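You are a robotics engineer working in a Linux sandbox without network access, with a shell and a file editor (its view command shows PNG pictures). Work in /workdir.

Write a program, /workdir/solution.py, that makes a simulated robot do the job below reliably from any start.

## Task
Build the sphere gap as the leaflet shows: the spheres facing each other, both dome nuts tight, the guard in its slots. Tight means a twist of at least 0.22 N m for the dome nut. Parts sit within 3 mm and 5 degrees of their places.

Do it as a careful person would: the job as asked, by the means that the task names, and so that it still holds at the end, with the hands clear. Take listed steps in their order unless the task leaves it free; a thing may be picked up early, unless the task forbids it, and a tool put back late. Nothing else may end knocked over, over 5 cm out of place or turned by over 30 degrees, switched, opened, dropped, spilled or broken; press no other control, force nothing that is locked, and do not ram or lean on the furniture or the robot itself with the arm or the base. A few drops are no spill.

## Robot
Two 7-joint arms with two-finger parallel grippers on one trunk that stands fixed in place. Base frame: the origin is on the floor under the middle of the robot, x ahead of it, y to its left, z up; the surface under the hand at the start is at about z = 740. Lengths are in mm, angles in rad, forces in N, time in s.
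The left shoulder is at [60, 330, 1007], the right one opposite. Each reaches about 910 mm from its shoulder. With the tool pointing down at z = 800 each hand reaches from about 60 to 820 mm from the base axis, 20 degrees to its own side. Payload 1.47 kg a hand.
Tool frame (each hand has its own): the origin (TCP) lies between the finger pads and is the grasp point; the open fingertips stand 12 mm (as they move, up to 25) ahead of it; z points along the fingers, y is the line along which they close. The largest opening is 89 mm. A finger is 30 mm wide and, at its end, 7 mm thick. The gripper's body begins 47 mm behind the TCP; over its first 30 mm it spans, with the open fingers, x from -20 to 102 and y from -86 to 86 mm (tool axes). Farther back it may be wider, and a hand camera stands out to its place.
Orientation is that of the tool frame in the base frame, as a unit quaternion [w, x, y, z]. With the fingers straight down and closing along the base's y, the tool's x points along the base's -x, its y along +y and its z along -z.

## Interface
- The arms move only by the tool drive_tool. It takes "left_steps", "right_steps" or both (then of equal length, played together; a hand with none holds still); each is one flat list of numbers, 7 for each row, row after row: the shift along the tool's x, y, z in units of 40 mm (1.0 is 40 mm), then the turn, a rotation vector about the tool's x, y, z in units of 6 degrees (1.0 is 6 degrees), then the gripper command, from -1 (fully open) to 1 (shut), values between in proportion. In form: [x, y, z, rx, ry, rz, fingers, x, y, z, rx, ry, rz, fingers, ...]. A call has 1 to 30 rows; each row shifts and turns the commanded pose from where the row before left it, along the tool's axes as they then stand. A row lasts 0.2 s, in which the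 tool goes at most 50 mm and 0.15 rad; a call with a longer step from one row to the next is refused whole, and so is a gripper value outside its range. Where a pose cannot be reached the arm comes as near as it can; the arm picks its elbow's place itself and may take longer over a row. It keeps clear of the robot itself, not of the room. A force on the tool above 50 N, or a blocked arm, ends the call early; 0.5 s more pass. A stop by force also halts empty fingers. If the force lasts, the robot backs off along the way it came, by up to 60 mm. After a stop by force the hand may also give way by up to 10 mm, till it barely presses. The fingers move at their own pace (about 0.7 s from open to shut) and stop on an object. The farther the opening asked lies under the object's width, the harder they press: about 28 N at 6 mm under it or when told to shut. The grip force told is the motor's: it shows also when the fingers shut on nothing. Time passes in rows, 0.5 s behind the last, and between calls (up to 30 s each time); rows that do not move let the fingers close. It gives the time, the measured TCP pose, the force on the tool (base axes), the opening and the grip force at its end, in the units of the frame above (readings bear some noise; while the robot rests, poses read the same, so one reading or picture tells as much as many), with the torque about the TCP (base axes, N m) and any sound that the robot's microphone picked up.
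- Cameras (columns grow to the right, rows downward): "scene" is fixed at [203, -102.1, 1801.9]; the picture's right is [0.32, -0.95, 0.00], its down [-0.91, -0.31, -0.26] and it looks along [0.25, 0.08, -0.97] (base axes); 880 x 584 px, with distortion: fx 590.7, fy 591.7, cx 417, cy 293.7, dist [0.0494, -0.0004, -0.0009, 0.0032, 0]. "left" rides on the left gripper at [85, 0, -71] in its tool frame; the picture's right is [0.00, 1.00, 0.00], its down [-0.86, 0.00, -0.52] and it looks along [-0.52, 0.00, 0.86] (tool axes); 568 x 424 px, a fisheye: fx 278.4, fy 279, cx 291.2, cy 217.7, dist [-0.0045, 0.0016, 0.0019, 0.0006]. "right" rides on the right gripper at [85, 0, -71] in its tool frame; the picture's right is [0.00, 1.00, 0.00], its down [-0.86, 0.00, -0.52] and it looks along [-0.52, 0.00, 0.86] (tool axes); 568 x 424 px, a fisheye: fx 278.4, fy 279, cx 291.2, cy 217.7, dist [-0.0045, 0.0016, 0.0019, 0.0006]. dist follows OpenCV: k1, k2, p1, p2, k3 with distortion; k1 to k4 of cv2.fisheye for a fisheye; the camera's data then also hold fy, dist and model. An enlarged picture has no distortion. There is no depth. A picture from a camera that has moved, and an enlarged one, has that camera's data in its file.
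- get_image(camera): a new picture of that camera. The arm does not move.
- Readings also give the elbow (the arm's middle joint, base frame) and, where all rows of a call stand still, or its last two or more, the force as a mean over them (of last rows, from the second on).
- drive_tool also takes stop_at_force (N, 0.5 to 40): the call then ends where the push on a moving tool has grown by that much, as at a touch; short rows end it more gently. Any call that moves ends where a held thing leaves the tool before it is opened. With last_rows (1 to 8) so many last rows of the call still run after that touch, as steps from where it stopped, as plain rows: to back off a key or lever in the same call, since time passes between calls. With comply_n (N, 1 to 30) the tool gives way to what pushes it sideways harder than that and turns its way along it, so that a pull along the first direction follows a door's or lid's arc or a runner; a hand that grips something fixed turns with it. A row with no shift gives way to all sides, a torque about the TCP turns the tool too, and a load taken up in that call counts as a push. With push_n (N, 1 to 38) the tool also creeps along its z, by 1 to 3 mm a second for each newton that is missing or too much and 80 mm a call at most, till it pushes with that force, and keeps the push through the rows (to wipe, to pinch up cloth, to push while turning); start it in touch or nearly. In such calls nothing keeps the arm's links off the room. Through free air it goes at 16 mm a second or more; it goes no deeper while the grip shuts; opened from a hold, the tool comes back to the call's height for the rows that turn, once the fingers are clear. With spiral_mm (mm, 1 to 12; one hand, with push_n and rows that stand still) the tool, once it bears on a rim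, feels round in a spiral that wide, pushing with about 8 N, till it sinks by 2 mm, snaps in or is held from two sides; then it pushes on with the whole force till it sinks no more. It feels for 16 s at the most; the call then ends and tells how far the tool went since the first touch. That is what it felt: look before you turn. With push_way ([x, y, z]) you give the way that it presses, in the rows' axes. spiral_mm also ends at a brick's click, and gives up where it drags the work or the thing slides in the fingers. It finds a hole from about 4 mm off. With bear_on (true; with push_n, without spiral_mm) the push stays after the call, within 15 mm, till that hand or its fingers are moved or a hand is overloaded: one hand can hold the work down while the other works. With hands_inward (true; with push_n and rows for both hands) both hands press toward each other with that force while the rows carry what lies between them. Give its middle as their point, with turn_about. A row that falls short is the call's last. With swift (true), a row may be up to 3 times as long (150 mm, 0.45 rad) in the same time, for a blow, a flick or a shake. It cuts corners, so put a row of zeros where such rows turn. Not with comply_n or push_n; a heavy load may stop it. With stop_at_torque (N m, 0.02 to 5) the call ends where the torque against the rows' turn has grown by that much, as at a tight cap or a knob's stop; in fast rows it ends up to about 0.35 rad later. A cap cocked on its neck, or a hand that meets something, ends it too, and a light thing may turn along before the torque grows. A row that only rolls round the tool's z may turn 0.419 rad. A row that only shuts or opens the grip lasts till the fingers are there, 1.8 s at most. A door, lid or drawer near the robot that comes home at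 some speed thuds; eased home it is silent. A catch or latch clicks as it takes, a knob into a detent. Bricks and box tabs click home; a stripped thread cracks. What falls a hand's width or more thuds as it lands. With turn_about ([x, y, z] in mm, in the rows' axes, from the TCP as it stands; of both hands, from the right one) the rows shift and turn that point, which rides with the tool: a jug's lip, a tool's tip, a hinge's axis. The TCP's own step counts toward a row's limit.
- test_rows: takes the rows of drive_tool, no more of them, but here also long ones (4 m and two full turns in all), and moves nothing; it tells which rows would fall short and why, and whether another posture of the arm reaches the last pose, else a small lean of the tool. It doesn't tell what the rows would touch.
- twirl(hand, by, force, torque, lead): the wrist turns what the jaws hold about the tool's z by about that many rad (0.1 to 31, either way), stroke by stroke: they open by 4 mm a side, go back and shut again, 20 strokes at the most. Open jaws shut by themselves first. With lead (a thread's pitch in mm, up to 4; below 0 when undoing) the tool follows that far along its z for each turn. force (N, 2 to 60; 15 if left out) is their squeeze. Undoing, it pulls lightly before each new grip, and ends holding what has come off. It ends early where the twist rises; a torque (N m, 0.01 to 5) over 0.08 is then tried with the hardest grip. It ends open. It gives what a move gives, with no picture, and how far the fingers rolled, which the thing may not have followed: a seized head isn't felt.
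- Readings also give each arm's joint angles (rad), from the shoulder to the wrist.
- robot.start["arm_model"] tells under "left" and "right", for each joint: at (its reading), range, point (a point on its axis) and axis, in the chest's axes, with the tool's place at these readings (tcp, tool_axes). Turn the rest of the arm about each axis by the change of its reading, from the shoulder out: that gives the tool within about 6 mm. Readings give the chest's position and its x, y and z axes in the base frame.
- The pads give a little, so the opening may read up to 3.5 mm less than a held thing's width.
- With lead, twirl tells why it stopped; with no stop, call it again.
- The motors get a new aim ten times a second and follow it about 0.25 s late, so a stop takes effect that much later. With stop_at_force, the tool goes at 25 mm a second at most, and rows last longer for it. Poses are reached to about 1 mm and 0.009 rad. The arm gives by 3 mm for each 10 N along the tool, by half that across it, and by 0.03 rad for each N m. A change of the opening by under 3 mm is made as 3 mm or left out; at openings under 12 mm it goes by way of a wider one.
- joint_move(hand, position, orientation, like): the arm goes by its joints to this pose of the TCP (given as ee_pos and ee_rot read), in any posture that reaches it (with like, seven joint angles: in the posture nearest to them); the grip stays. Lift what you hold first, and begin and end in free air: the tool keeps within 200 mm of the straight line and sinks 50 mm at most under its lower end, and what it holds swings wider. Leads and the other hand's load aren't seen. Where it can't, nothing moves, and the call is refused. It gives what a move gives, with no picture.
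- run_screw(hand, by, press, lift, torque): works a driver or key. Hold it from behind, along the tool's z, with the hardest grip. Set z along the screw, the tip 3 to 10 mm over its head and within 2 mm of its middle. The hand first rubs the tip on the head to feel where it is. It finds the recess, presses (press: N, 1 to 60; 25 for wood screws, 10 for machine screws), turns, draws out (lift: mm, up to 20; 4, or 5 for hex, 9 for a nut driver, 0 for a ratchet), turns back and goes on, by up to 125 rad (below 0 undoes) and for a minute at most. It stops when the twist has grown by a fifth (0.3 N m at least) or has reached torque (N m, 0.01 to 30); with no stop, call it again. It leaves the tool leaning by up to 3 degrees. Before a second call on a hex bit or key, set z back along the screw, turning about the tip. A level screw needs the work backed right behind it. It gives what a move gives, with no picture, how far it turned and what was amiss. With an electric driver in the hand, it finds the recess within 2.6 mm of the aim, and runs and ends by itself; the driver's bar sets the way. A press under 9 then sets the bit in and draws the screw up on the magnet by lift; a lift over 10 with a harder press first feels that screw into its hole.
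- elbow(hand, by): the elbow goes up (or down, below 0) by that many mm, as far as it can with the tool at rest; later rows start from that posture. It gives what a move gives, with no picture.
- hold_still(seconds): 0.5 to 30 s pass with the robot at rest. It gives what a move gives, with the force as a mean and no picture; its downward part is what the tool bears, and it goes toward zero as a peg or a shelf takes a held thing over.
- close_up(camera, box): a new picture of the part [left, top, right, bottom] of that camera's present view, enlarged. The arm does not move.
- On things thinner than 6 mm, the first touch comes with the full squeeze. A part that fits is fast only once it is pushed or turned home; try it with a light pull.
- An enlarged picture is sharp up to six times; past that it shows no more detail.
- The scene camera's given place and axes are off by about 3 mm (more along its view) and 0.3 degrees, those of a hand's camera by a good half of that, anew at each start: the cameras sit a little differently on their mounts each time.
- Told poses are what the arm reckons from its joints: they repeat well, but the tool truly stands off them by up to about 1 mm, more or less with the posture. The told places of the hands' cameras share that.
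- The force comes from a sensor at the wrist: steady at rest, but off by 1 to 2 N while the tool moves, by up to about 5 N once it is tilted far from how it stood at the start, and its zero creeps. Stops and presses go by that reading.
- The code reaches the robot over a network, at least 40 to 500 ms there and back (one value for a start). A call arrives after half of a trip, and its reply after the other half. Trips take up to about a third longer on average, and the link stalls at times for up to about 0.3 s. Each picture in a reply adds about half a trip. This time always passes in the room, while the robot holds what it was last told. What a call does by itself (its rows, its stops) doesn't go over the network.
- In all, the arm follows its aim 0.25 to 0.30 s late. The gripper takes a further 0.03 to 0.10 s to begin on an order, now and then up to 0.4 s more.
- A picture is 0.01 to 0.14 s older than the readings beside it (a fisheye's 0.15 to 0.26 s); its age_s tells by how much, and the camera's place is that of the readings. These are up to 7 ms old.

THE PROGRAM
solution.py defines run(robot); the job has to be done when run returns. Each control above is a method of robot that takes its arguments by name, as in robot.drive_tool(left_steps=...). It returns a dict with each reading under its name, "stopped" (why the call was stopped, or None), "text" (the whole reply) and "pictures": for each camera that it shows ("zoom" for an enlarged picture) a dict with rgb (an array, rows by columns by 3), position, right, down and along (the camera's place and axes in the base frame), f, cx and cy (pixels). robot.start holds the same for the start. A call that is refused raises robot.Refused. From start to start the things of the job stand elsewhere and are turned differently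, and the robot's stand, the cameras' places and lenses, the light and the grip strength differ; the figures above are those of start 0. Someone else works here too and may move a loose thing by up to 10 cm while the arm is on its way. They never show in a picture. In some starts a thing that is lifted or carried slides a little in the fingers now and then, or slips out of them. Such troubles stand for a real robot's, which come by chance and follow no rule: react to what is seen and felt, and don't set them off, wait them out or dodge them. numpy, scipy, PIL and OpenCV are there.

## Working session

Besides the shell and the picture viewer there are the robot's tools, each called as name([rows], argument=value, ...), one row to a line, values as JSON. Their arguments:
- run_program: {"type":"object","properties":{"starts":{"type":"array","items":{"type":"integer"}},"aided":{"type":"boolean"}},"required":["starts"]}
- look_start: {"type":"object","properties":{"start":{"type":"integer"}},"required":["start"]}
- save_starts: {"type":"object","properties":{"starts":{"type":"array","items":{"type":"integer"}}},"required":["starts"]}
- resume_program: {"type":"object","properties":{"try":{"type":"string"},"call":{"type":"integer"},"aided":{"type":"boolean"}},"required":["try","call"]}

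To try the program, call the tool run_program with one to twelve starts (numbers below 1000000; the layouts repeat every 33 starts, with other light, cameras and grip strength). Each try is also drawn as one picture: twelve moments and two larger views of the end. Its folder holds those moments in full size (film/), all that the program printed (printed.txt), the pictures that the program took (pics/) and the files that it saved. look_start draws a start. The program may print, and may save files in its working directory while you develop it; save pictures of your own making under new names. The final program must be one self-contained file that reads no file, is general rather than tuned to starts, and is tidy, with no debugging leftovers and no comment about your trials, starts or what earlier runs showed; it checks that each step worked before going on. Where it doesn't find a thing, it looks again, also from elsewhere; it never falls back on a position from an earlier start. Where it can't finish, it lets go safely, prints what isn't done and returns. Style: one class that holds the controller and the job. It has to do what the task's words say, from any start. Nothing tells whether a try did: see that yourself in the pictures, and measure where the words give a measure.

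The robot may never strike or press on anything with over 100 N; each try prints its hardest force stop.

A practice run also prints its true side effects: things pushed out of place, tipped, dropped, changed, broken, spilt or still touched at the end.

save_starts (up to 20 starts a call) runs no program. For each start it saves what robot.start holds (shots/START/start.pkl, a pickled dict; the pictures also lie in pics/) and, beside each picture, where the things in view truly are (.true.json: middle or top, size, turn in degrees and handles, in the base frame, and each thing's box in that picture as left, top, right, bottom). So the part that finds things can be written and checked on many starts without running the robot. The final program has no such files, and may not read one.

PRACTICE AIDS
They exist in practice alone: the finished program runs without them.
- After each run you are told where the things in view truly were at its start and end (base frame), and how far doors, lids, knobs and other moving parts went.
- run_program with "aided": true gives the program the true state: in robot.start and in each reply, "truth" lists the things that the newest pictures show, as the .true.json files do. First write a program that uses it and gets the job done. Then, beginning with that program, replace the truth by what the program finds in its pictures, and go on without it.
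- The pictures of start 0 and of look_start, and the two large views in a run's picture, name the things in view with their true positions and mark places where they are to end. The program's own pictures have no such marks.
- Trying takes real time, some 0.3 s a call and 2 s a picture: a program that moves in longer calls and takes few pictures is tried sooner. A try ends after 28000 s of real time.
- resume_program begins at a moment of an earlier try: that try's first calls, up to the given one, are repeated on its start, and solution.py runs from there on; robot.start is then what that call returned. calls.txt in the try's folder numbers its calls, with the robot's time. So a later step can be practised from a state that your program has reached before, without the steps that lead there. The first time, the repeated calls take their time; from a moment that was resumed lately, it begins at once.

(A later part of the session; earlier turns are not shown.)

```bash
cd /workdir/dev; sed -n 300,600p f_job.py; cat hooks.py x9.py sm.py
```

```text
        wanted = [part for part in loose if part.kind == kind]
        fallen = [part for part in wanted if kind != "electrode" and tilt_of(part.frame[:3, 2]) > 20]
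        for part in wanted:
            yield self.plan(part, places, True)
        for part in fallen:
            yield self.plan_righting(part)
        for part in wanted:
            for other in sorted(loose, key=lambda other: nearness(other, places + [part]))[:4]:
                if other is part or self.plan(part, places, True, other):
                    yield self.plan_aside(other, partial(self.plan, part, places, True))
        for part in fallen:
            for other in sorted(loose, key=lambda other: nearness(other, [part]))[:3]:
                if other is not part:
                    yield self.plan_aside(other, partial(self.plan_righting, part))

    def next_plan(self, kind):
        """What to move next in order to get a part of this kind into its seat."""
        places = open_seats(kind, self.base, self.things)
        loose = sorted((item for item in self.things if places and not item.fixed), key=lambda item: nearness(item, places))
        for planner, self.care in product((self.plan_rescue, self.plan_progress), (1.0, 0.4)):
            for plan in filter(None, planner(kind, places, loose)):
                return plan
        raise RuntimeError(f"no {kind} can be brought to its seat")

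    # ------------------------------------------------------------ handling

    def confirm(self, hand, part, reach):
        """Looks at a part from close by. Gives how far it was from where it was thought to be."""
        fresh, before = self.close_ups(part, [hand]), part.frame
        part.views = part.views[-2:] + fresh
        others, pivot = self.others(part), pose(middle_of(part))
        lean = 0.003 if tilt_of(before[:3, 2]) < 1 else 0.04
        rise = 0.1 if lean < 0.01 and before[2, 3] < TABLE + 1 else 2.0
        part.frame, _ = fitted(part.shape, before, part.views + self.views * (len(part.views) < 2), others,
                               reach, (3, 3, rise, lean, lean, 0.1), pivot)
        settle(part)
        if not self.shows(part, fresh, 2):
            raise RuntimeError(f"the {part.kind} is not where it was")
        return length(carry(part.frame, part.shape.cloud) - carry(before, part.shape.cloud)).max()

    def pick(self, plan):
        """Takes hold of the plan's part. Gives False if a close look calls for a new plan."""
        hand, part, grip = plan.hand, plan.part, plan.grip
        self.opening[hand] = grip.opening
        self.travel(hand, plan.legs[:-1])
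        if self.confirm(hand, part, 6) > 6:
            return False
        goal = part.frame @ grip.tool
        self.tried.append(goal)
        self.move(hand, backed(goal, 45), 20)
        self.move(hand, goal, 5, stop_at_force=6)
        self.confirm(hand, part, 4)
        self.move(hand, part.frame @ grip.tool, 5, exact=True)
        self.set_fingers(hand, 0)
        if not -4 < self.width(hand) - grip.width < 2.5:
            self.set_fingers(hand, grip.opening)
            raise RuntimeError(f"the fingers did not close on the {part.kind}")
        part.views = []
        self.load = Record(hand=hand, part=part, grip=Record(**{**vars(grip), "tool": inverse(part.frame) @ self.tool(hand)}))
        return True

    def carry_to(self, option):
        """Lifts the load and takes it over its place."""
        hand, part, grip = self.load.hand, self.load.part, self.load.grip
        part.frame = self.tool(hand) @ inverse(grip.tool)
        legs = carrying(self.arms[hand], self.joints(hand), part, grip, option, self.scene(hand, part))
        if not legs:
            raise RuntimeError(f"there is no way for the {part.kind}")
        self.move(hand, legs[0].end, 15)
        self.move(hand, legs[1].end, 25, 6)

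    def sight_load(self, bearer):
        """Measures how the load sits in the fingers, against the bearer if there is one."""
        hand, part, grip = self.load.hand, self.load.part, self.load.grip
        part.frame, tool = self.tool(hand) @ inverse(grip.tool), self.tool(hand)
        if abs(self.width(hand) - grip.width) > 5:
            raise RuntimeError(f"the {part.kind} has left the fingers")
        views = self.views_against(bearer, part) if bearer else self.close_ups(part, HANDS)
        pivot = tool @ pose(UP * (tip_lead(grip.width) - grip.depth))
        slack = (1.5, 1.5, 2, 0.003, 0.01, 0.003) if part.kind == "nut" else (4, 1.5, 4, 0.01, 0.15, 0.01)
        for chosen in (views, [view for view in views if view.side == hand]):
            frame, met = max((fitted(part.shape, raised(part.frame, -slid), chosen, self.others(part), 7, slack, pivot)
                              for slid in (0, 5, 10)), key=lambda trial: trial[1])
            if met > ENOUGH_EDGES:
                break
        else:
            raise RuntimeError(f"the {part.kind} is not to be made out in the fingers")
        change = length(carry(frame, part.shape.cloud) - carry(part.frame, part.shape.cloud)).max()
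        part.frame, grip.tool = frame, inverse(frame) @ tool
        return change

    def lower(self, frame, height, force):
        """Lowers the load from a height over a pose till it bears. Gives how far above it is then."""
        hand, part, grip = self.load.hand, self.load.part, self.load.grip
        goal = frame @ grip.tool
        self.move(hand, raised(goal, height), 5, 4, exact=True, stop_at_force=10)
        self.glide({hand: raised(goal, -7)}, 1.5, stop_at_force=force)
        part.frame = self.tool(hand) @ inverse(grip.tool)
        return self.tool(hand)[2, 3] - goal[2, 3]

    def insert(self, option):
        """Puts the load into its seat, feeling round if it catches on the rim."""
        hand, part, grip = self.load.hand, self.load.part, self.load.grip
        entry, bearer = ENTRY[part.kind], option.place.bearer
        self.sight_load(bearer)
        over = option.frame @ grip.tool
        self.move(hand, raised(over, max(self.tool(hand)[2, 3] - over[2, 3], entry + 10)), 12, 4)
        shifts = [(0, 0)] * 2 + [(size * np.cos(way), size * np.sin(way)) for size, count in ((1.0, 4), (2.0, 8))
                                 for way in np.arange(count) * 2 * np.pi / count]
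        for number, shift in enumerate(shifts):
            self.move(hand, raised(option.frame @ grip.tool, entry + 6), 12, 4, exact=True)
            if number in (0, 1, 6):
                self.sight_load(bearer)
            if self.lower(pose((*shift, 0)) @ option.frame, entry + 4, 5 if part.kind == "electrode" else 7) < 2.2:
                return
            self.move(hand, raised(self.tool(hand), entry + 6 - (part.frame[2, 3] - option.frame[2, 3])), 8)
        raise RuntimeError(f"the {part.kind} does not go into its seat")

    def put_down(self, option):
        self.sight_load(None)
        if self.lower(option.frame, 10, 3) > 6:
            raise RuntimeError(f"the {self.load.part.kind} does not get down to the table")

    def let_go(self):
        hand, self.load = self.load.hand, None
        self.set_fingers(hand, self.width(hand) + 12)
        self.move(hand, backed(self.tool(hand), HOVER), 15)

    def withdraw(self, hand):
        """Takes an empty hand to its place of rest."""
        tool, rest = self.tool(hand), resting_pose(hand, self.base.frame[:3, 3], self.arms[hand])
        legs = route(self.arms[hand], self.joints(hand), tool, rest, [(hand_solids(self.opening[hand], FULL_OPENING), np.eye(4))],
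                     self.scene(hand), height=TRAVEL_HEIGHT)
        self.glide({hand: legs[0].end if legs else raised(tool, max(TRAVEL_HEIGHT - tool[2, 3], 0))})
        self.opening[hand] = FULL_OPENING
        self.move(hand, rest)

    def check_seated(self, part, seat):
        """Measures a part against its bearer, and notes whether it sits in its seat."""
        lean = 0.003 if part.kind == "nut" else 0.03
        part.frame, met = fitted(part.shape, part.frame, self.views_against(seat.bearer, part), self.others(part),
                                 5, (2, 2, 2, lean, lean, 0.05), pose(middle_of(part)))
        part.fixed = met > ENOUGH_EDGES and sits(part, seat.frame, 1.6 if part.kind == "nut" else 1)
        return part.fixed

    def carry_out(self, plan):
        hand, part = plan.hand, plan.part
        if not self.pick(plan):
            return self.withdraw(hand)
        self.carry_to(plan.option)
        if plan.seating:
            self.insert(plan.option)
            self.let_go()
            if not self.check_seated(part, plan.option.place):
                raise RuntimeError(f"the {part.kind} is not in its seat")
        else:
            self.put_down(plan.option)
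            self.let_go()
            settle(part)
            part.views = self.close_ups(part, HANDS)
            self.confirm(hand, part, 8)
        return self.withdraw(hand)

    # ------------------------------------------------------------ tightening

    def twist(self, hand):
        """The torque with which the hand tightens."""
        return float(self.state[hand + "_wrist_torque"][2])

    def roll(self, hand, degrees, step, lead=0.0, **options):
        count = 1 + int(0.999 * abs(degrees) / step)
        return self.drive({hand: [(0, 0, lead * degrees / count / 360, 0, 0, degrees / count)] * count}, **options)

    def grip_nut(self, hand, nut, yaw, height):
        """Rolls the open hand back to a yaw, with its fingertips that high over the nut's seat, and grips."""
        self.roll(hand, -((yaw - np.degrees(lean_and_yaw(self.tool(hand))[1]) + 20) % 360 - 20), 22)
        self.move(hand, over_nut(nut, yaw, height), 5, stop_at_force=8)
        self.move(hand, over_nut(nut, yaw, height), 5, stop_at_force=8)
        free = self.twist(hand)
        self.set_fingers(hand, 0)
        if abs(self.width(hand) - NUT_WIDTH) > 4:
            self.set_fingers(hand, NUT_OPENING)
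            raise RuntimeError("the fingers did not close on the nut")
        return free

    def tighten(self, nut):
        """Runs a nut down its stud, stroke by stroke above the electrode, then pulls it tight
        in a deeper grip with the fingers at both sides of the electrode."""
        hand = "left" if (nut.frame[:3, 3] - self.base.frame[:3, 3])[1] > 0 else "right"
        arm, self.opening[hand] = self.arms[hand], NUT_OPENING
        way = nut.frame[:3, 3] - carry(arm.chest, arm.points[:1])[0]
        first = np.degrees(np.arctan2(way[1], way[0])) + 315
        across = first - 30 - (first - 30 - np.degrees(np.arctan2(*self.base.frame[1::-1, 0]))) % 180
        legs = route(arm, self.joints(hand), self.tool(hand), over_nut(nut, first - 110, 50),
                     [(hand_solids(NUT_WIDTH, FULL_OPENING), np.eye(4))], self.scene(hand), height=TRAVEL_HEIGHT)
        if not legs:
            raise RuntimeError("there is no way to the nut")
        self.travel(hand, legs)
        views = self.close_ups(nut, [hand])
        self.move(hand, over_nut(nut, first, 40))
        nut.frame, met = fitted(nut.shape, nut.frame, views + self.close_ups(nut, [hand]), self.others(nut),
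                                4, (2, 2, 2, 0.003, 0.003, 0.003))
        if met < ENOUGH_EDGES:
            raise RuntimeError("the nut is not on its stud")
        for stroke in range(8):
            self.grip_nut(hand, nut, first, 9)
            bears = self.roll(hand, STROKE, 12 if stroke < NUT_TURNS * 360 // STROKE else 4, PITCH, stop_at_torque=0.1)
            self.set_fingers(hand, NUT_OPENING)
            if bears:
                self.move(hand, over_nut(nut, across + 15, 10))
                nut.tight = self.pull_tight(hand, self.grip_nut(hand, nut, across + 15, 4))
                self.set_fingers(hand, NUT_OPENING)
                self.move(hand, backed(self.tool(hand), HOVER if nut.tight else 8), 15)
            if nut.tight:
                return self.withdraw(hand)
        raise RuntimeError("the nut does not come tight")

    def pull_tight(self, hand, free):
        """Turns on by small steps till the twist is firm, then eases the post back in its socket."""
        most = 0.0
        for _ in range(20):
            self.roll(hand, 1.5, 1.5, PITCH)
            most = max(most, self.twist(hand) - free)
            if most > FIRM_TWIST:
                break
        for _ in range(4):
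            self.roll(hand, -1, 1)
            if self.twist(hand) - free < 0.03:
                break
        self.roll(hand, -1.5, 1.5)
        return most > LEAST_TWIST

    # ------------------------------------------------------------ the job

    def still_to_do(self):
        """The first step that is not done, or None."""
        for kind, count in STEPS.items():
            seated = [part for part in self.things if part.kind == kind and part.fixed]
            if kind == "nut" and not all(nut.tight for nut in seated):
                return "tighten"
            if len(seated) < count:
                return kind
        return None

    def work(self):
        """Does the steps that are left, in their order."""
        for number in range(24):
            step = self.still_to_do()
            if step is None:
                return
            if number:
                self.glance()
            if step == "tighten":
                self.tighten(next(part for part in self.things if part.kind == "nut" and part.fixed and not part.tight))
            else:
                self.carry_out(self.next_plan(step))

    def free_hands(self):
        """After a mishap: sets down what is still held and takes both hands out of the way."""
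        if self.load and abs(self.width(self.load.hand) - self.load.grip.width) < 5:
            hand, part, grip = self.load.hand, self.load.part, self.load.grip
            part.frame, scene = self.tool(hand) @ inverse(grip.tool), self.scene(hand, part)
            with suppress(RuntimeError):
                for option in set_downs(self.arms[hand], part, grip, parking(part, self.base, self.things), scene, 60):
                    if carrying(self.arms[hand], self.joints(hand), part, grip, option, scene):
                        self.carry_to(option)
                        break
            with suppress(RuntimeError):
                self.glide({hand: raised(self.tool(hand), TABLE - self.tool(hand)[2, 3])}, 3, stop_at_force=3)
        if self.load:
            with suppress(RuntimeError):
                self.let_go()
        for hand in 2 * list(HANDS) if self.base else ():
            with suppress(RuntimeError):
                self.withdraw(hand)

    def build(self):
        idle = 0
        for _ in range(ATTEMPTS):
            grips = len(self.tried)
            try:
                self.survey(WIDER_SURVEY if idle % 2 else SURVEY)
                self.work()
            except RuntimeError as trouble:
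                print(f"Trouble: {trouble}.")
                self.free_hands()
            idle = idle + 1 if len(self.tried) == grips else 0
            if idle == IDLE_ATTEMPTS or not self.still_to_do():
                break
        left = self.still_to_do()
        print(f"Not finished: the step '{left}' and those after it are not done." if left else "The sphere gap is built.")


def run(robot):
    SphereGapBuilder(robot).build()
import time, pickle, traceback
np.set_printoptions(precision=1, suppress=True, linewidth=200)
G = Record(job=None, n=0, t0=time.time(), calls=0, fits=[])
def log(*a):
    with open('log.txt', 'a') as f:
        print('%4d %4.0f %4.0f' % (G.calls, G.job.state.get('t', 0) if G.job else 0, time.time() - G.t0), *a, file=f)
def brief(item):
    return '%s%s%s t%.0f y%.0f' % (item.kind, '#' if item.fixed and item.kind in STEPS else '', middle_of(item), tilt_of(item.frame[:3, 2]),
        np.degrees(np.arctan2(*item.frame[1::-1, 2 if tilt_of(item.frame[:3, 2]) > 45 else 0])))
def overlay(view, items, size=420):
    s = size / max(view.rgb.shape)
    im = cv2.resize(np.ascontiguousarray(view.rgb), None, fx=s, fy=s, interpolation=cv2.INTER_AREA)
    for model, F, others, col in items:
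        for p in (pixels(view, outline(model, F, view, others).places) + 0.5) * s - 0.5:
            cv2.circle(im, (int(p[0] * 16), int(p[1] * 16)), 10, col, -1, cv2.LINE_AA, 4)
    out = np.zeros((size, size, 3), np.uint8); out[:im.shape[0], :im.shape[1]] = im[:size, :size]
    return out
def save(tag, ims):
    if ims:
        G.n += 1; cv2.imwrite('ov%03d_%s.jpg' % (G.n, tag), np.hstack(ims)[:, :, ::-1]); return 'ov%03d' % G.n
_fitted = fitted
def fitted(model, frame, views, others=(), *a, **k):
    F, met = _fitted(model, frame, views, others, *a, **k)
    G.fits = G.fits[-5:] + [(model, frame, F, met, views, others)]
    return F, met
def show_fit(tag, i=-1):
    if len(G.fits) < -i: return ''
    model, F0, F, met, views, others = G.fits[i]
    d = carry(F, model.middle[None])[0] - carry(F0, model.middle[None])[0]
    return '%s d%s r%s met %.2f n%d' % (save(tag, [overlay(v, [(model, F, others, (0, 255, 0))]) for v in views if v.lens is None][-3:]), d, np.degrees(turn_of(F @ inverse(F0))), met, len(views))
def wrap(name, after=None, before=None):
    plain = getattr(SphereGapBuilder, name)
    def hooked(self, *a, **k):
        G.job = self
        if before: before(self, *a, **k)
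        try:
            r = plain(self, *a, **k)
        except RuntimeError as e:
            if after and not getattr(e, 'seen', 0):
                e.seen = 1; log('TROUBLE in', name, e, show_fit('trouble'))
            raise
        if after: after(self, r, *a, **k)
        return r
    setattr(SphereGapBuilder, name, hooked)
def a_call(s, r, name, **k):
    G.calls += 1
    if r.get('stopped') and not ('stop_at_force' in k or 'stop_at_torque' in k): log('STOP', name, r['stopped'])
    for t in r.get('truth') or ():
        k = NAMES.get(t['name'])
        if k:
            G.truth = [o for o in G.truth if not (o['k'] == k and length(o['c'] - t['centre']) < 3)] + [dict(k=k, c=np.array(t['centre'], float), yaw=t['yaw'], tilt=t.get('tilt', 0), n=G.calls)]
NAMES = {'electrode post': 'post', 'sphere electrode': 'electrode', 'dome nut': 'nut', 'spark guard': 'guard', 'electrode holder': 'holder'}
G.truth = []
def err(item, since=3):
    T = [t for t in G.truth if t['k'] == item.kind and t['n'] > G.calls - since]
    if not T: return ''
    t = min(T, key=lambda t: length(t['c'] - middle_of(item)) - 0.01 * t['n'])
    return 'ERR%s true t%.0f y%.0f' % (middle_of(item) - t['c'], t['tilt'], t['yaw'])
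def in_hand(s):
    h, p = s.load.hand, s.load.part
    T = [t for t in G.truth if t['k'] == p.kind and t['n'] > G.calls - 6]
    if not T: return ''
    t = min(T, key=lambda t: length(t['c'] - middle_of(p)) - 0.5 * t['n'])
    return 'inhand true %s est %s' % (carry(inverse(s.tool(h)), t['c'][None])[0], carry(inverse(s.load.grip.tool), p.shape.middle[None])[0])
wrap('call', a_call)
def a_survey(s, r, st):
    log('survey', '; '.join(brief(t) + (' ' + err(t, 25)[:-9] if G.truth else '') for t in s.things))
    V = s.views[-8:]; items = [(t.shape, t.frame, (), (0, 255, 0)) for t in s.things]
    G.n += 1; cv2.imwrite('ov%03d_survey.jpg' % G.n, np.vstack([np.hstack([overlay(v, items, 568)[:424] for v in V[i:i + 2]]) for i in (0, 4)])[:, :, ::-1])
wrap('survey', a_survey)
wrap('find_base', lambda s, r: log('base', s.base.frame[:3, 3], {h: (m[:3, 3], np.degrees(turn_of(m)).round(2).tolist()) for h, m in s.mounts.items()}))
def a_plan(s, p, kind):
    T, U = p.part.frame @ p.grip.tool, p.option.frame @ p.grip.tool
    log('PLAN', 'seat' if p.seating else 'PARK', p.hand, brief(p.part), '->', p.option.frame[:3, 3], 'cost %.1f care %.1f w%.0f open %.0f depth %.0f' % (p.cost, s.care, p.grip.width, p.grip.opening, p.grip.depth),
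        'tilt %.0f/%.0f yaw %.0f/%.0f' % (tilt_of(-T[:3, 2]), tilt_of(-U[:3, 2]), np.degrees(lean_and_yaw(T)[1]), np.degrees(lean_and_yaw(U)[1])))
wrap('next_plan', a_plan)
wrap('confirm', lambda s, r, *a: log(' confirm %.1f' % r, show_fit('confirm', -2), 'fresh %.2f' % G.fits[-1][3], err(a[1])))
wrap('pick', lambda s, r, p: log(' pick', r, 'width', s.width(p.hand), s.state[p.hand + '_force'], in_hand(s) if r else ''))
wrap('carry_to', lambda s, r, o: None)
wrap('sight_load', lambda s, r, b: log(' sight %.1f' % r, show_fit('load'), 'w', s.width(s.load.hand), err(s.load.part), in_hand(s)))
wrap('lower', lambda s, r, *a: log(' lower %.1f' % r, s.state[s.load.hand + '_force'], str(s.state['stopped'])[:18]))
wrap('insert', lambda s, r, o: None)
wrap('put_down', lambda s, r, o: None)
wrap('let_go', lambda s, r: None)
wrap('withdraw', lambda s, r, h: None)
wrap('check_seated', lambda s, r, p, pl: log(' seated', brief(p), show_fit('seated'), err(p)))
wrap('roll', lambda s, r, h, d, *a, **k: log('  roll %.1f' % d, 'yaw %.1f z %.1f' % (np.degrees(lean_and_yaw(s.tool(h))[1]), s.tool(h)[2, 3]), 'w', s.width(h), s.state[h + '_force'], s.state[h + '_wrist_torque'], str(r)[:18]))
wrap('tighten', lambda s, r, n: log(' tightened', n.tight))
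wrap('shows', lambda s, r, p, v, reach: reach == 3 and (G.glance.append('%s%s%.2f' % (p.kind[0], '' if v and v[0].lens else 'z', G.fits[-1][3]))))
G.glance = []
wrap('glance', lambda s, r: log(' glance', *G.glance), lambda s: G.glance.clear())
wrap('in_reach', lambda s, r, *a: r or log(' unreachable'))
wrap('free_hands', lambda s, r: None)
def run(robot):
    robot.start.setdefault('arm_model', ARM_MODEL)
    try:
        SphereGapBuilder(robot).build()
    except Exception:
        log(traceback.format_exc()); raise
    log('END')
_carry_to = SphereGapBuilder.carry_to
G.dropped = set(); G.rng = np.random.default_rng()
def carry_to(self, option):
    hand, part, grip = self.load.hand, self.load.part, self.load.grip
    if part.kind in G.dropped or (part.kind != 'guard' and not any(t.kind == part.kind and t.fixed for t in self.things) and G.rng.random() < 0.5):
        return _carry_to(self, option)
    G.dropped.add(part.kind)
    part.frame = self.tool(hand) @ inverse(grip.tool)
    legs = carrying(self.arms[hand], self.joints(hand), part, grip, option, self.scene(hand, part))
    if G.rng.random() < 0.65:
        top = legs[0].end[2, 3] - self.tool(hand)[2, 3]; goal = raised(self.tool(hand), min(top, G.rng.uniform(30, 150)))
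    else:
        self.move(hand, legs[0].end, 15); goal = legs[1].path[int(G.rng.uniform(0.1, 0.9) * len(legs[1].path))]
    self.move(hand, goal, 20, 6)
    part.frame = self.tool(hand) @ inverse(grip.tool)
    log('NOTE drop', brief(part))
    self.set_fingers(hand, grip.width + 6); self.set_fingers(hand, 0)
    raise RuntimeError('test drop')
SphereGapBuilder.carry_to = carry_to
import sys,glob,re
for run in sorted(glob.glob(f'/workdir/runs/{sys.argv[1]}_*')):
    L=open(run+'/log.txt').read().splitlines(); out=[]; errs=[]; mets=[]; tq=0
    for l in L:
        w=l.split()
        if len(w)<4: out.append('\n  ?'+l); continue
        if w[3]=='PLAN':
            m=re.search(r'cost (\S+) care (\S+) w(\d+).*tilt (\S+)',l); k=w[6].split('[')[0]
            out.append(('*' if w[4]=='PARK' else '')+k[0]+w[5][0].upper()+('(%s)'%m[4] if max(map(int,m[4].split('/')))>13 else '')+('!' if m[2]!='1.0' else '')+('w'+m[3] if m[3] not in('24','33','68') else ''))
        elif w[3] in('TROUBLE','STOP','NOTE'): out.append('\n  <'+' '.join(w[:2]+w[3:])[:170]+'>\n  ')
        elif w[3]=='survey': out.append('S')
        elif w[3]=='lower' and float(w[4])>2.2: out.append('x%.0f'%float(w[4]))
        elif w[3]=='pick' and w[4]=='False': out.append('replan')
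        elif w[3]=='roll' and w[4]=='1.5': tq=max(tq,float(re.findall(r'(-?[\d.]+)\]',l)[-1]))
        elif w[3]=='tightened': out.append('T%.2f'%tq); tq=0
        elif w[3]=='sight' and float(w[4])>4: out.append('slid%.0f@%s'%(float(w[4]),w[0]))
        elif w[3]=='END': out.append('END calls %s sim %s real %s'%tuple(w[:3]))
        m=re.search(r'ERR\[(.*?)\]',l)
        if m and w[3]!='survey': errs.append((max(abs(float(x)) for x in m[1].split()),w[0]))
        m=re.search(r'met (\S+)',l)
        if m: mets.append((float(m[1]),w[0]))
    print(run.split('/')[-1],' '.join(out),'| worst err',max(errs,default=''),'least met',min(mets,default=''))
```

```bash
cd /workdir; python3 dev/sm.py 022 | cut -c1-260 | head -120; cat dev/t21.py; cat dev/lib.py
```

```text
022_start100 S *eL(29/4)w10 
  <35 75 NOTE drop electrode[ 474.2 -179.8 814.9] t99 y-160>
   S pR pL(15/15) 
  <104 191 NOTE drop post[611.2 213.5 855.6] t0 y175>
   S *pL(15/15)!w38 slid4@147 *pL(16/75)w38 pR *gR 
  <232 561 NOTE drop guard[438.7 -74.6 975.5] t0 y2>
   S eR(19/22) *eL(14/4)w10 eL nR 
  <364 774 NOTE drop nut[ 550.8 -160.3 910.6] t0 y125>
   S nR(15/15) x6 x7 x7 x7 x7 x7 x7 x7 x7 x6 x6 x6 x6 x7 
  <526 977 TROUBLE in insert the nut does not go into its seat ov052 d[-1.6 1.3 0.6] r[0. 0. 0.] met 0.53 n2>
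   S nR 
  <556 1034 TROUBLE in confirm the nut is not where it was ov054 d[0.3 0.6 0.4] r[ 0. -0. -0.] met 0.28 n1>
   S *gR(45/45) nR T0.34 
  <697 1298 TROUBLE in next_plan no nut can be brought to its seat None d[0. 0.1 0. ] r[ 0. 0. -0.] met 0.62 n2>
   S nR slid5@733 S 
  <770 1444 TROUBLE in next_plan no nut can be brought to its seat None d[ 0.5 -0. -4. ] r[-0. 0. 0.] met 0.52 n8>
   
  <783 1484 STOP drive_tool stopped in row 1 (left hand): the arm was blocked (arm near the robot's body); the commanded pose is now the measured one>
   
  <783 1484 TROUBLE in survey the hands were stopped: stopped in row 1 (left hand): the arm was blocked (arm near the robot's body); the commanded pose is now the measured o>
   S 
  <805 1517 TROUBLE in next_plan no nut can be brought to its seat None d[-0.4 0.2 -5.6] r[-0. -0. 0.] met 0.53 n8>
   S nL(15/15)! 
  <833 1604 TROUBLE in pick the left hand was stopped: stopped in row 9 (left hand): the force on the tool changed by as much as was asked; the commanded pose now lies on th>
   S nL(15/15) 
  <858 1654 TROUBLE in confirm the nut is not where it was ov077 d[ 0.1 0.3 -0. ] r[-0. 0. -0.] met 0.25 n1>
   
  <870 1672 STOP drive_tool stopped in row 7 (left hand): the arm was blocked (arm near the robot's body); the commanded pose is now the measured one>
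   
  <870 1672 TROUBLE in survey the hands were stopped: stopped in row 7 (left hand): the arm was blocked (arm near the robot's body); the commanded pose is now the measured o>
   S nL(15/15) replan nL(15/15) 
  <910 1747 TROUBLE in pick the fingers did not close on the nut ov083 d[ 0.2 -0.4 0.3] r[ 0. 0. -0.] met 0.41 n1>
   S nL(15/15) replan nL(15/15) 
  <948 1821 TROUBLE in pick the fingers did not close on the nut ov088 d[ 0.1 -0.7 0.2] r[ 0. 0. -0.] met 0.36 n1>
   END calls 956 sim 1831 real 2566 | worst err (149.2, '747') least met (0.25, '858')
022_start101 S pL 
  <35 63 NOTE drop post[513. 73.6 850.3] t0 y-73>
   S pL *pL(15/15)w38 *pR(30/60)w38 pR eL *eL(15/4)w10 
  <228 412 NOTE drop electrode[326.6 181.2 785.8] t91 y-159>
   S *eLw40 eL nR 
  <325 590 NOTE drop nut[ 335.4 -150.7 867.5] t0 y1>
   S nR T0.38 *nR(15/15) nR 
  <471 845 TROUBLE in confirm the nut is not where it was ov052 d[-0.1 0.1 0.1] r[0. 0. 0.] met 0.03 n1>
   S *nR nL T0.34 gR 
  <622 1136 NOTE drop guard[ 517.2 -235.3 962.3] t0 y-74>
   S 
  <649 1171 TROUBLE in next_plan no guard can be brought to its seat ov066 d[-0.9 -0.8 -0.1] r[ 0.1 -0.1 -0.1] met 0.48 n10>
   S 
  <674 1228 TROUBLE in next_plan no guard can be brought to its seat ov068 d[-0.6 -0.5 0.1] r[ 0. -0.2 -0.1] met 0.50 n10>
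   S 
  <697 1273 TROUBLE in next_plan no guard can be brought to its seat ov070 d[-1.1 -0.8 0.1] r[ 0.1 -0.3 -0.1] met 0.48 n10>
   S 
  <722 1329 TROUBLE in next_plan no guard can be brought to its seat ov072 d[-0.8 -0.6 -0.1] r[ 0.2 -0.3 -0.1] met 0.50 n10>
   END calls 730 sim 1358 real 1884 | worst err (2.2, '277') least met (0.03, '471')
022_start107 S pL pL 
  <67 110 NOTE drop post[360.4 54.5 863.9] t0 y-75>
   S pR(45/45)w52 eL *eL(15/4)!w10 
  <171 318 NOTE drop electrode[362.6 10.4 924.9] t86 y-97>
   S 
  <197 356 TROUBLE in next_plan no electrode can be brought to its seat None d[-0.6 -0.1 -0.9] r[ 0. -0. 0.] met 0.61 n8>
   S 
  <220 404 TROUBLE in next_plan no electrode can be brought to its seat None d[-0.6 0.5 -0.2] r[ 0. -0. 0.] met 0.60 n8>
   S 
  <242 445 TROUBLE in next_plan no electrode can be brought to its seat None d[ 0.1 0.1 -0.5] r[-0. -0. -0.] met 0.61 n8>
   S 
  <265 491 TROUBLE in next_plan no electrode can be brought to its seat None d[-0.8 0.6 0. ] r[-0. -0. 0.] met 0.62 n8>
   END calls 273 sim 510 real 722 | worst err (1.8, '133') least met (0.37, '141')
022_start110 S *nR *eL(21/16)!w10 pR pR 
  <121 216 NOTE drop post[322.9 138.4 826.9] t0 y-131>
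   S pR eR 
  <194 340 NOTE drop electrode[467.3 70.9 901.8] t90 y105>
   S eR eL nR T0.34 *nR 
  <383 745 NOTE drop nut[386.7 -92. 777.4] t0 y175>
   S *nR 
  <422 872 TROUBLE in carry_to the right hand fell short of its goal ov046 d[-0.6 -0.1 -0.2] r[ 0. -0.1 0. ] met 0.50 n1>
   S *nR nL 
  <479 1050 TROUBLE in confirm the nut is not where it was ov052 d[ 0.4 0. -0. ] r[ 0. -0. -0.] met 0.23 n1>
   S nL T0.38 gR 
  <607 1266 NOTE drop guard[ 519. 24.9 1011. ] t1 y-70>
   S *gRw80 
  <641 1329 TROUBLE in confirm the guard is not where it was ov063 d[ 0.4 0.4 -0.5] r[ 0.2 -0.1 0. ] met 0.24 n1>
   S *gRw80 *gR(15/75)w80 gR END calls 753 sim 1514 real 2225 | worst err (2.8, '224') least met (0.2, '679')
022_start111 S *eR 
  <35 70 NOTE drop electrode[371.9 60.3 791.6] t101 y-141>
   S *eR pL 
  <100 190 NOTE drop post[305.9 164. 845.3] t0 y-79>
   S pL slid6@140 pL eR *eRw10 
  <234 405 STOP drive_tool stopped in row 7 (right hand): the held thing left the tool; the commanded pose is now the measured one>
   
  <234 405 TROUBLE in carry_to the right hand was stopped: stopped in row 7 (right hand): the held thing left the tool; the commanded pose is now the measured one ov029 d[-0>
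   S eL nL 
  <303 522 NOTE drop nut[364.7 175.7 894.5] t0 y171>
   S nL slid5@351 T0.33 nR T0.37 gR 
  <533 891 NOTE drop guard[ 409.1 -159.1 887.9] t0 y-107>
   S 
  <560 932 TROUBLE in next_plan no guard can be brought to its seat None d[-0.1 0. -1.6] r[0.1 0.1 0.8] met 0.53 n8>
   S *gR(58/45) 
  <588 985 TROUBLE in confirm the guard is not where it was ov053 d[ 0. -0.1 -0.3] r[-0.3 0.2 0.2] met 0.10 n1>
   S 
  <609 1010 TROUBLE in next_plan no guard can be brought to its seat None d[-0.2 0.3 -1. ] r[0.1 0.1 0.3] met 0.54 n8>
   S 
  <634 1050 TROUBLE in next_plan no guard can be brought to its seat ov056 d[-2.2 1.2 -4.3] r[ 0.5 -0.7 -0.3] met 0.08 n10>
   END calls 642 sim 1069 real 1467 | worst err (2.4, '265') least met (0.08, '634')
022_start131 S *eL pR 
  <55 100 TROUBLE in pick the right hand was stopped: stopped in row 9 (right hand): the force on the tool changed by as much as was asked; the commanded pose now lies on th>
   S pL(15/15)w52 
  <89 172 NOTE drop post[706.2 -50.9 835.4] t0 y74>
   S pR(30/30) pL(15/15) eR(36/30) 
  <192 354 NOTE drop electrode[589.7 18.9 920.7] t81 y-122>
   S 
  <218 391 TROUBLE in next_plan no electrode can be brought to its seat None d[ 0.2 -0.9 -2. ] r[-0. 0. 0.] met 0.64 n8>
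   S 
  <240 430 TROUBLE in next_plan no electrode can be brought to its seat None d[ 1. 0.8 -1.3] r[ 0. -0. -0.] met 0.62 n8>
   S 
  <262 470 TROUBLE in next_plan no electrode can be brought to its seat None d[ 0.3 -0.3 -2.1] r[-0. 0. 0.] met 0.62 n8>
   S 
  <284 508 TROUBLE in next_plan no electrode can be brought to its seat None d[ 0.9 0.4 -2. ] r[ 0. -0. -0.] met 0.59 n8>
   END calls 292 sim 526 real 737 | worst err (2.1, '83') least met (0.31, '55')
from lib import *
exec(open('/workdir/dev/xarm.py').read())
args=sys.argv[1:]

class Fake(SphereGapBuilder):
    def __init__(s,found):
        st={'chest position':[0,0,1007],'chest axes':np.eye(3),'arm_model':ARM_MODEL,'left_gripper_width':89,'right_gripper_width':89}
        super().__init__(Record(start=st)); s.q={h:s.arms[h].zero for h in HANDS}
        s.T={h:s.arms[h].chest@s.arms[h].tool for h in HANDS}
        s.things=[thing(k,F@spin('z',180*(k=='base' and F[1,0]<0)),k not in STEPS) for k,F in found]; s.base=s.things[0]
        for t in s.things: settle(t)
        for st in SURVEY+((-150,340,294),)+WIDER_SURVEY+((-150,340,294),):
            for h in HANDS:
                G=resting_pose(h,s.base.frame[:3,3],s.arms[h],*st); l=leg(s.arms[h],s.q[h],s.T[h],G)
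                if l is None: print('survey leg fails',h,st); continue
                s.q[h],s.T[h]=l.joints,G
    def np(s,k):
        try: return s.next_plan(k)
        except RuntimeError: return None
    def in_reach(s,h,l): return True
    def tool(s,h): return s.T[h]
    def joints(s,h): return s.q[h]
for s in ALL: Fake(pickle.load(open(f'cache/found{s}.pkl','rb')))
print('ok')import glob,pickle,time,os,sys
for _f in sorted(glob.glob('/workdir/dev/[a-z]_*.py')): exec(compile(open(_f).read(),_f,'exec'))
np.set_printoptions(precision=2,suppress=True,linewidth=170)
def load(s):
    V=pickle.load(open(sorted(glob.glob(f'/workdir/runs/*_start{s}/views.pkl'))[-1],'rb'))
    out=[]
    for p in V:
        v=make_view(p,p['tool'],p['opening']); v.tag=p['tag']; v.side=p['hand']; out.append(v)
    T={}
    for p in V:
        for t in p['truth']: T[(t['name'],tuple(t['centre']))]=t
    return out,list(T.values())
def draw(view,things,others=(),scale=1):
    im=cv2.resize(np.ascontiguousarray(view.rgb),None,fx=scale,fy=scale,interpolation=cv2.INTER_CUBIC)
    for m,F in things:
        l=outline(m,F,view,others)
        for p in (pixels(view,l.places)+0.5)*scale-0.5: cv2.circle(im,(int(p[0]*16),int(p[1]*16)),12,(0,255,0),-1,cv2.LINE_AA,4)
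    return im
def sheet(ims,cols=3,f='/workdir/pics/a.png',size=None):
    if size: ims=[cv2.resize(i,None,fx=size/max(i.shape),fy=size/max(i.shape),interpolation=cv2.INTER_AREA) for i in ims]
    H=max(i.shape[0] for i in ims); W=max(i.shape[1] for i in ims)
    S=np.zeros((H*((len(ims)+cols-1)//cols),W*cols,3),np.uint8)
    for k,i in enumerate(ims): S[H*(k//cols):H*(k//cols)+i.shape[0],W*(k%cols):W*(k%cols)+i.shape[1]]=i
    cv2.imwrite(f,S[:,:,::-1])
NAMES={'electrode post':'post','sphere electrode':'electrode','dome nut':'nut','spark guard':'guard','electrode holder':'holder'}
MID={'post':62,'electrode':4.5,'nut':12,'guard':84,'holder':20}
def truth_frames(t):
    k=NAMES[t['name']]; B=pose(t['centre'])@spin('z',t['yaw']); c=pose((0,0,-MID[k]))
    if k=='electrode': return [B@spin('y',90-p)@c for p in (4,-4,0,-12,12,-20,20)]
    if k=='post' and t['tilt']>3: return [B@spin('y',r)@spin('x',s*t['tilt'])@c for s in (1,-1) for r in (0,15,-15)]
    return [B@c]
STARTS=[99,103,104,108,112,113,117,119,121,126,130]
def true_base(T):
    h=[t for t in T if t['name']=='arrester housing'][0]['centre']; return pose((h[0]-20,h[1]+410,740))@spin('z',90)
def prepared(s):
    """wide views, calibrated and painted"""
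    V,T=load(s); W=[v for v in V if v.tag=='wide']; B=true_base(T); out={}
    for h in HANDS:
        mine=[v for v in W if v.side==h]; C,Bh=camera_mount(B,mine,[v for v in V if v.side==h and v.tag=='base']); out[h]=(C,Bh)
        tint=table_tint(mine)
        for v in V:
            if v.side==h: v.camera=v.told@C
        for v in mine:
            read_paints(v,tint); v.open[covered(v,carry(v.tool,HM.skin),HM.parts)]=0
    return V,W,T,out
HM=shape(hand_pieces(89)[:-5],6)
ALL=list(range(99,132)); ALL[ALL.index(122)]=23
def prep(s):
    """like prepared, with the calibration cached"""
    V,T=load(s); W=[v for v in V if v.tag=='wide']; B=true_base(T); f=f'/workdir/dev/cache/{s}.pkl'
    if not os.path.exists(f):
        pickle.dump({h:camera_mount(B,[v for v in W if v.side==h],[v for v in V if v.side==h and v.tag=='base']) for h in HANDS},open(f,'wb'))
    out=pickle.load(open(f,'rb'))
    for h in HANDS:
        for v in V:
            if v.side==h: v.camera=v.told@out[h][0]
    painted(W,B[:3,3])
    return V,W,T,out
def miss(k,F,T):
    """(mm, degrees) off the truth"""
    if k=='base': B=true_base(T); return length(F[:3,3]-B[:3,3]),np.degrees(np.arccos(min(1,abs(F[:3,0]@B[:3,0]))))
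    best=(999,999)
    for t in T:
        if NAMES.get(t['name'],t['name'])!=k: continue
        y=np.radians(t['yaw']); X=np.array([np.cos(y),np.sin(y),0]); ang=lambda c:np.degrees(np.arccos(np.clip(c,-1,1)))
        if k=='leaflet': d=length(carry(F@spin('x',30),np.array([[0,96.5,133]]))[0]-t['centre']); a=ang(F[:3,0]@X)
        else:
            d=length(carry(F,np.array([[0,0,MID[k]]]))[0]-t['centre'])
            if k=='electrode': a=ang(unit(F[:3,2]*(1,1,0))@X)
            elif k=='nut': a=ang(F[2,2])
            elif k=='holder': a=ang(F[:3,0]@X)
            else: a=max(ang(abs(unit(F[:3,0]*(1,1,0))@X)),abs(ang(F[2,2])-t['tilt']))
        if d<best[0]: best=(d,a)
    return best
import json,re
def run_views(run,k):
    """the k-th tour of eight wide views of a run (0 = the first full one), painted"""
    run=sorted(glob.glob(f'/workdir/runs/*{run}*'))[-1]; fs=[f for f in sorted(glob.glob(run+'/pics/*_left.json')+glob.glob(run+'/pics/*_right.json')) if '/000_' not in f][4:][8*k:8*k+8]
    L=open(run+'/log.txt').readline(); B=pose([float(x) for x in re.search(r'base \[(.*?)\]',L)[1].split()])@spin('z',90)
    M=dict(zip(HANDS,[pose(eval('['+a+']'),np.radians(eval(b))) for a,b in re.findall(r'array\(\[(.*?)\]\), (\[.*?\])',L)]))
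    C=pose(CAMERA_PLACE); C[:3,:3]=Rotation.from_matrix(np.array([[0,1,0],[-.857,0,-.515],[-.515,0,.857]]).T).as_matrix(); V=[]
    for f in fs:
        p=json.load(open(f)); p['rgb']=cv2.imread(f[:-4]+'png')[:,:,::-1]; v=make_view(p,np.eye(4),89.); v.tool=v.told@inverse(C); v.side=f.split('_')[-1][:-5]; v.camera=v.told@M[v.side]; V.append(v)
    return painted(V,B[:3,3]),thing('base',B,True)
def run_view(run,f,opening=89.):
    L=open(run+'/log.txt').readline()
    M=dict(zip(HANDS,[pose(eval('['+a+']'),np.radians(eval(b))) for a,b in re.findall(r'array\(\[(.*?)\]\), (\[.*?\])',L)]))
    C=pose(CAMERA_PLACE); C[:3,:3]=Rotation.from_matrix(np.array([[0,1,0],[-.857,0,-.515],[-.515,0,.857]]).T).as_matrix()
    p=json.load(open(f)); p['rgb']=cv2.imread(f[:-4]+'png')[:,:,::-1]; v=make_view(p,np.eye(4),opening); v.tool=v.told@inverse(C); v.mounts=M
    return v
```

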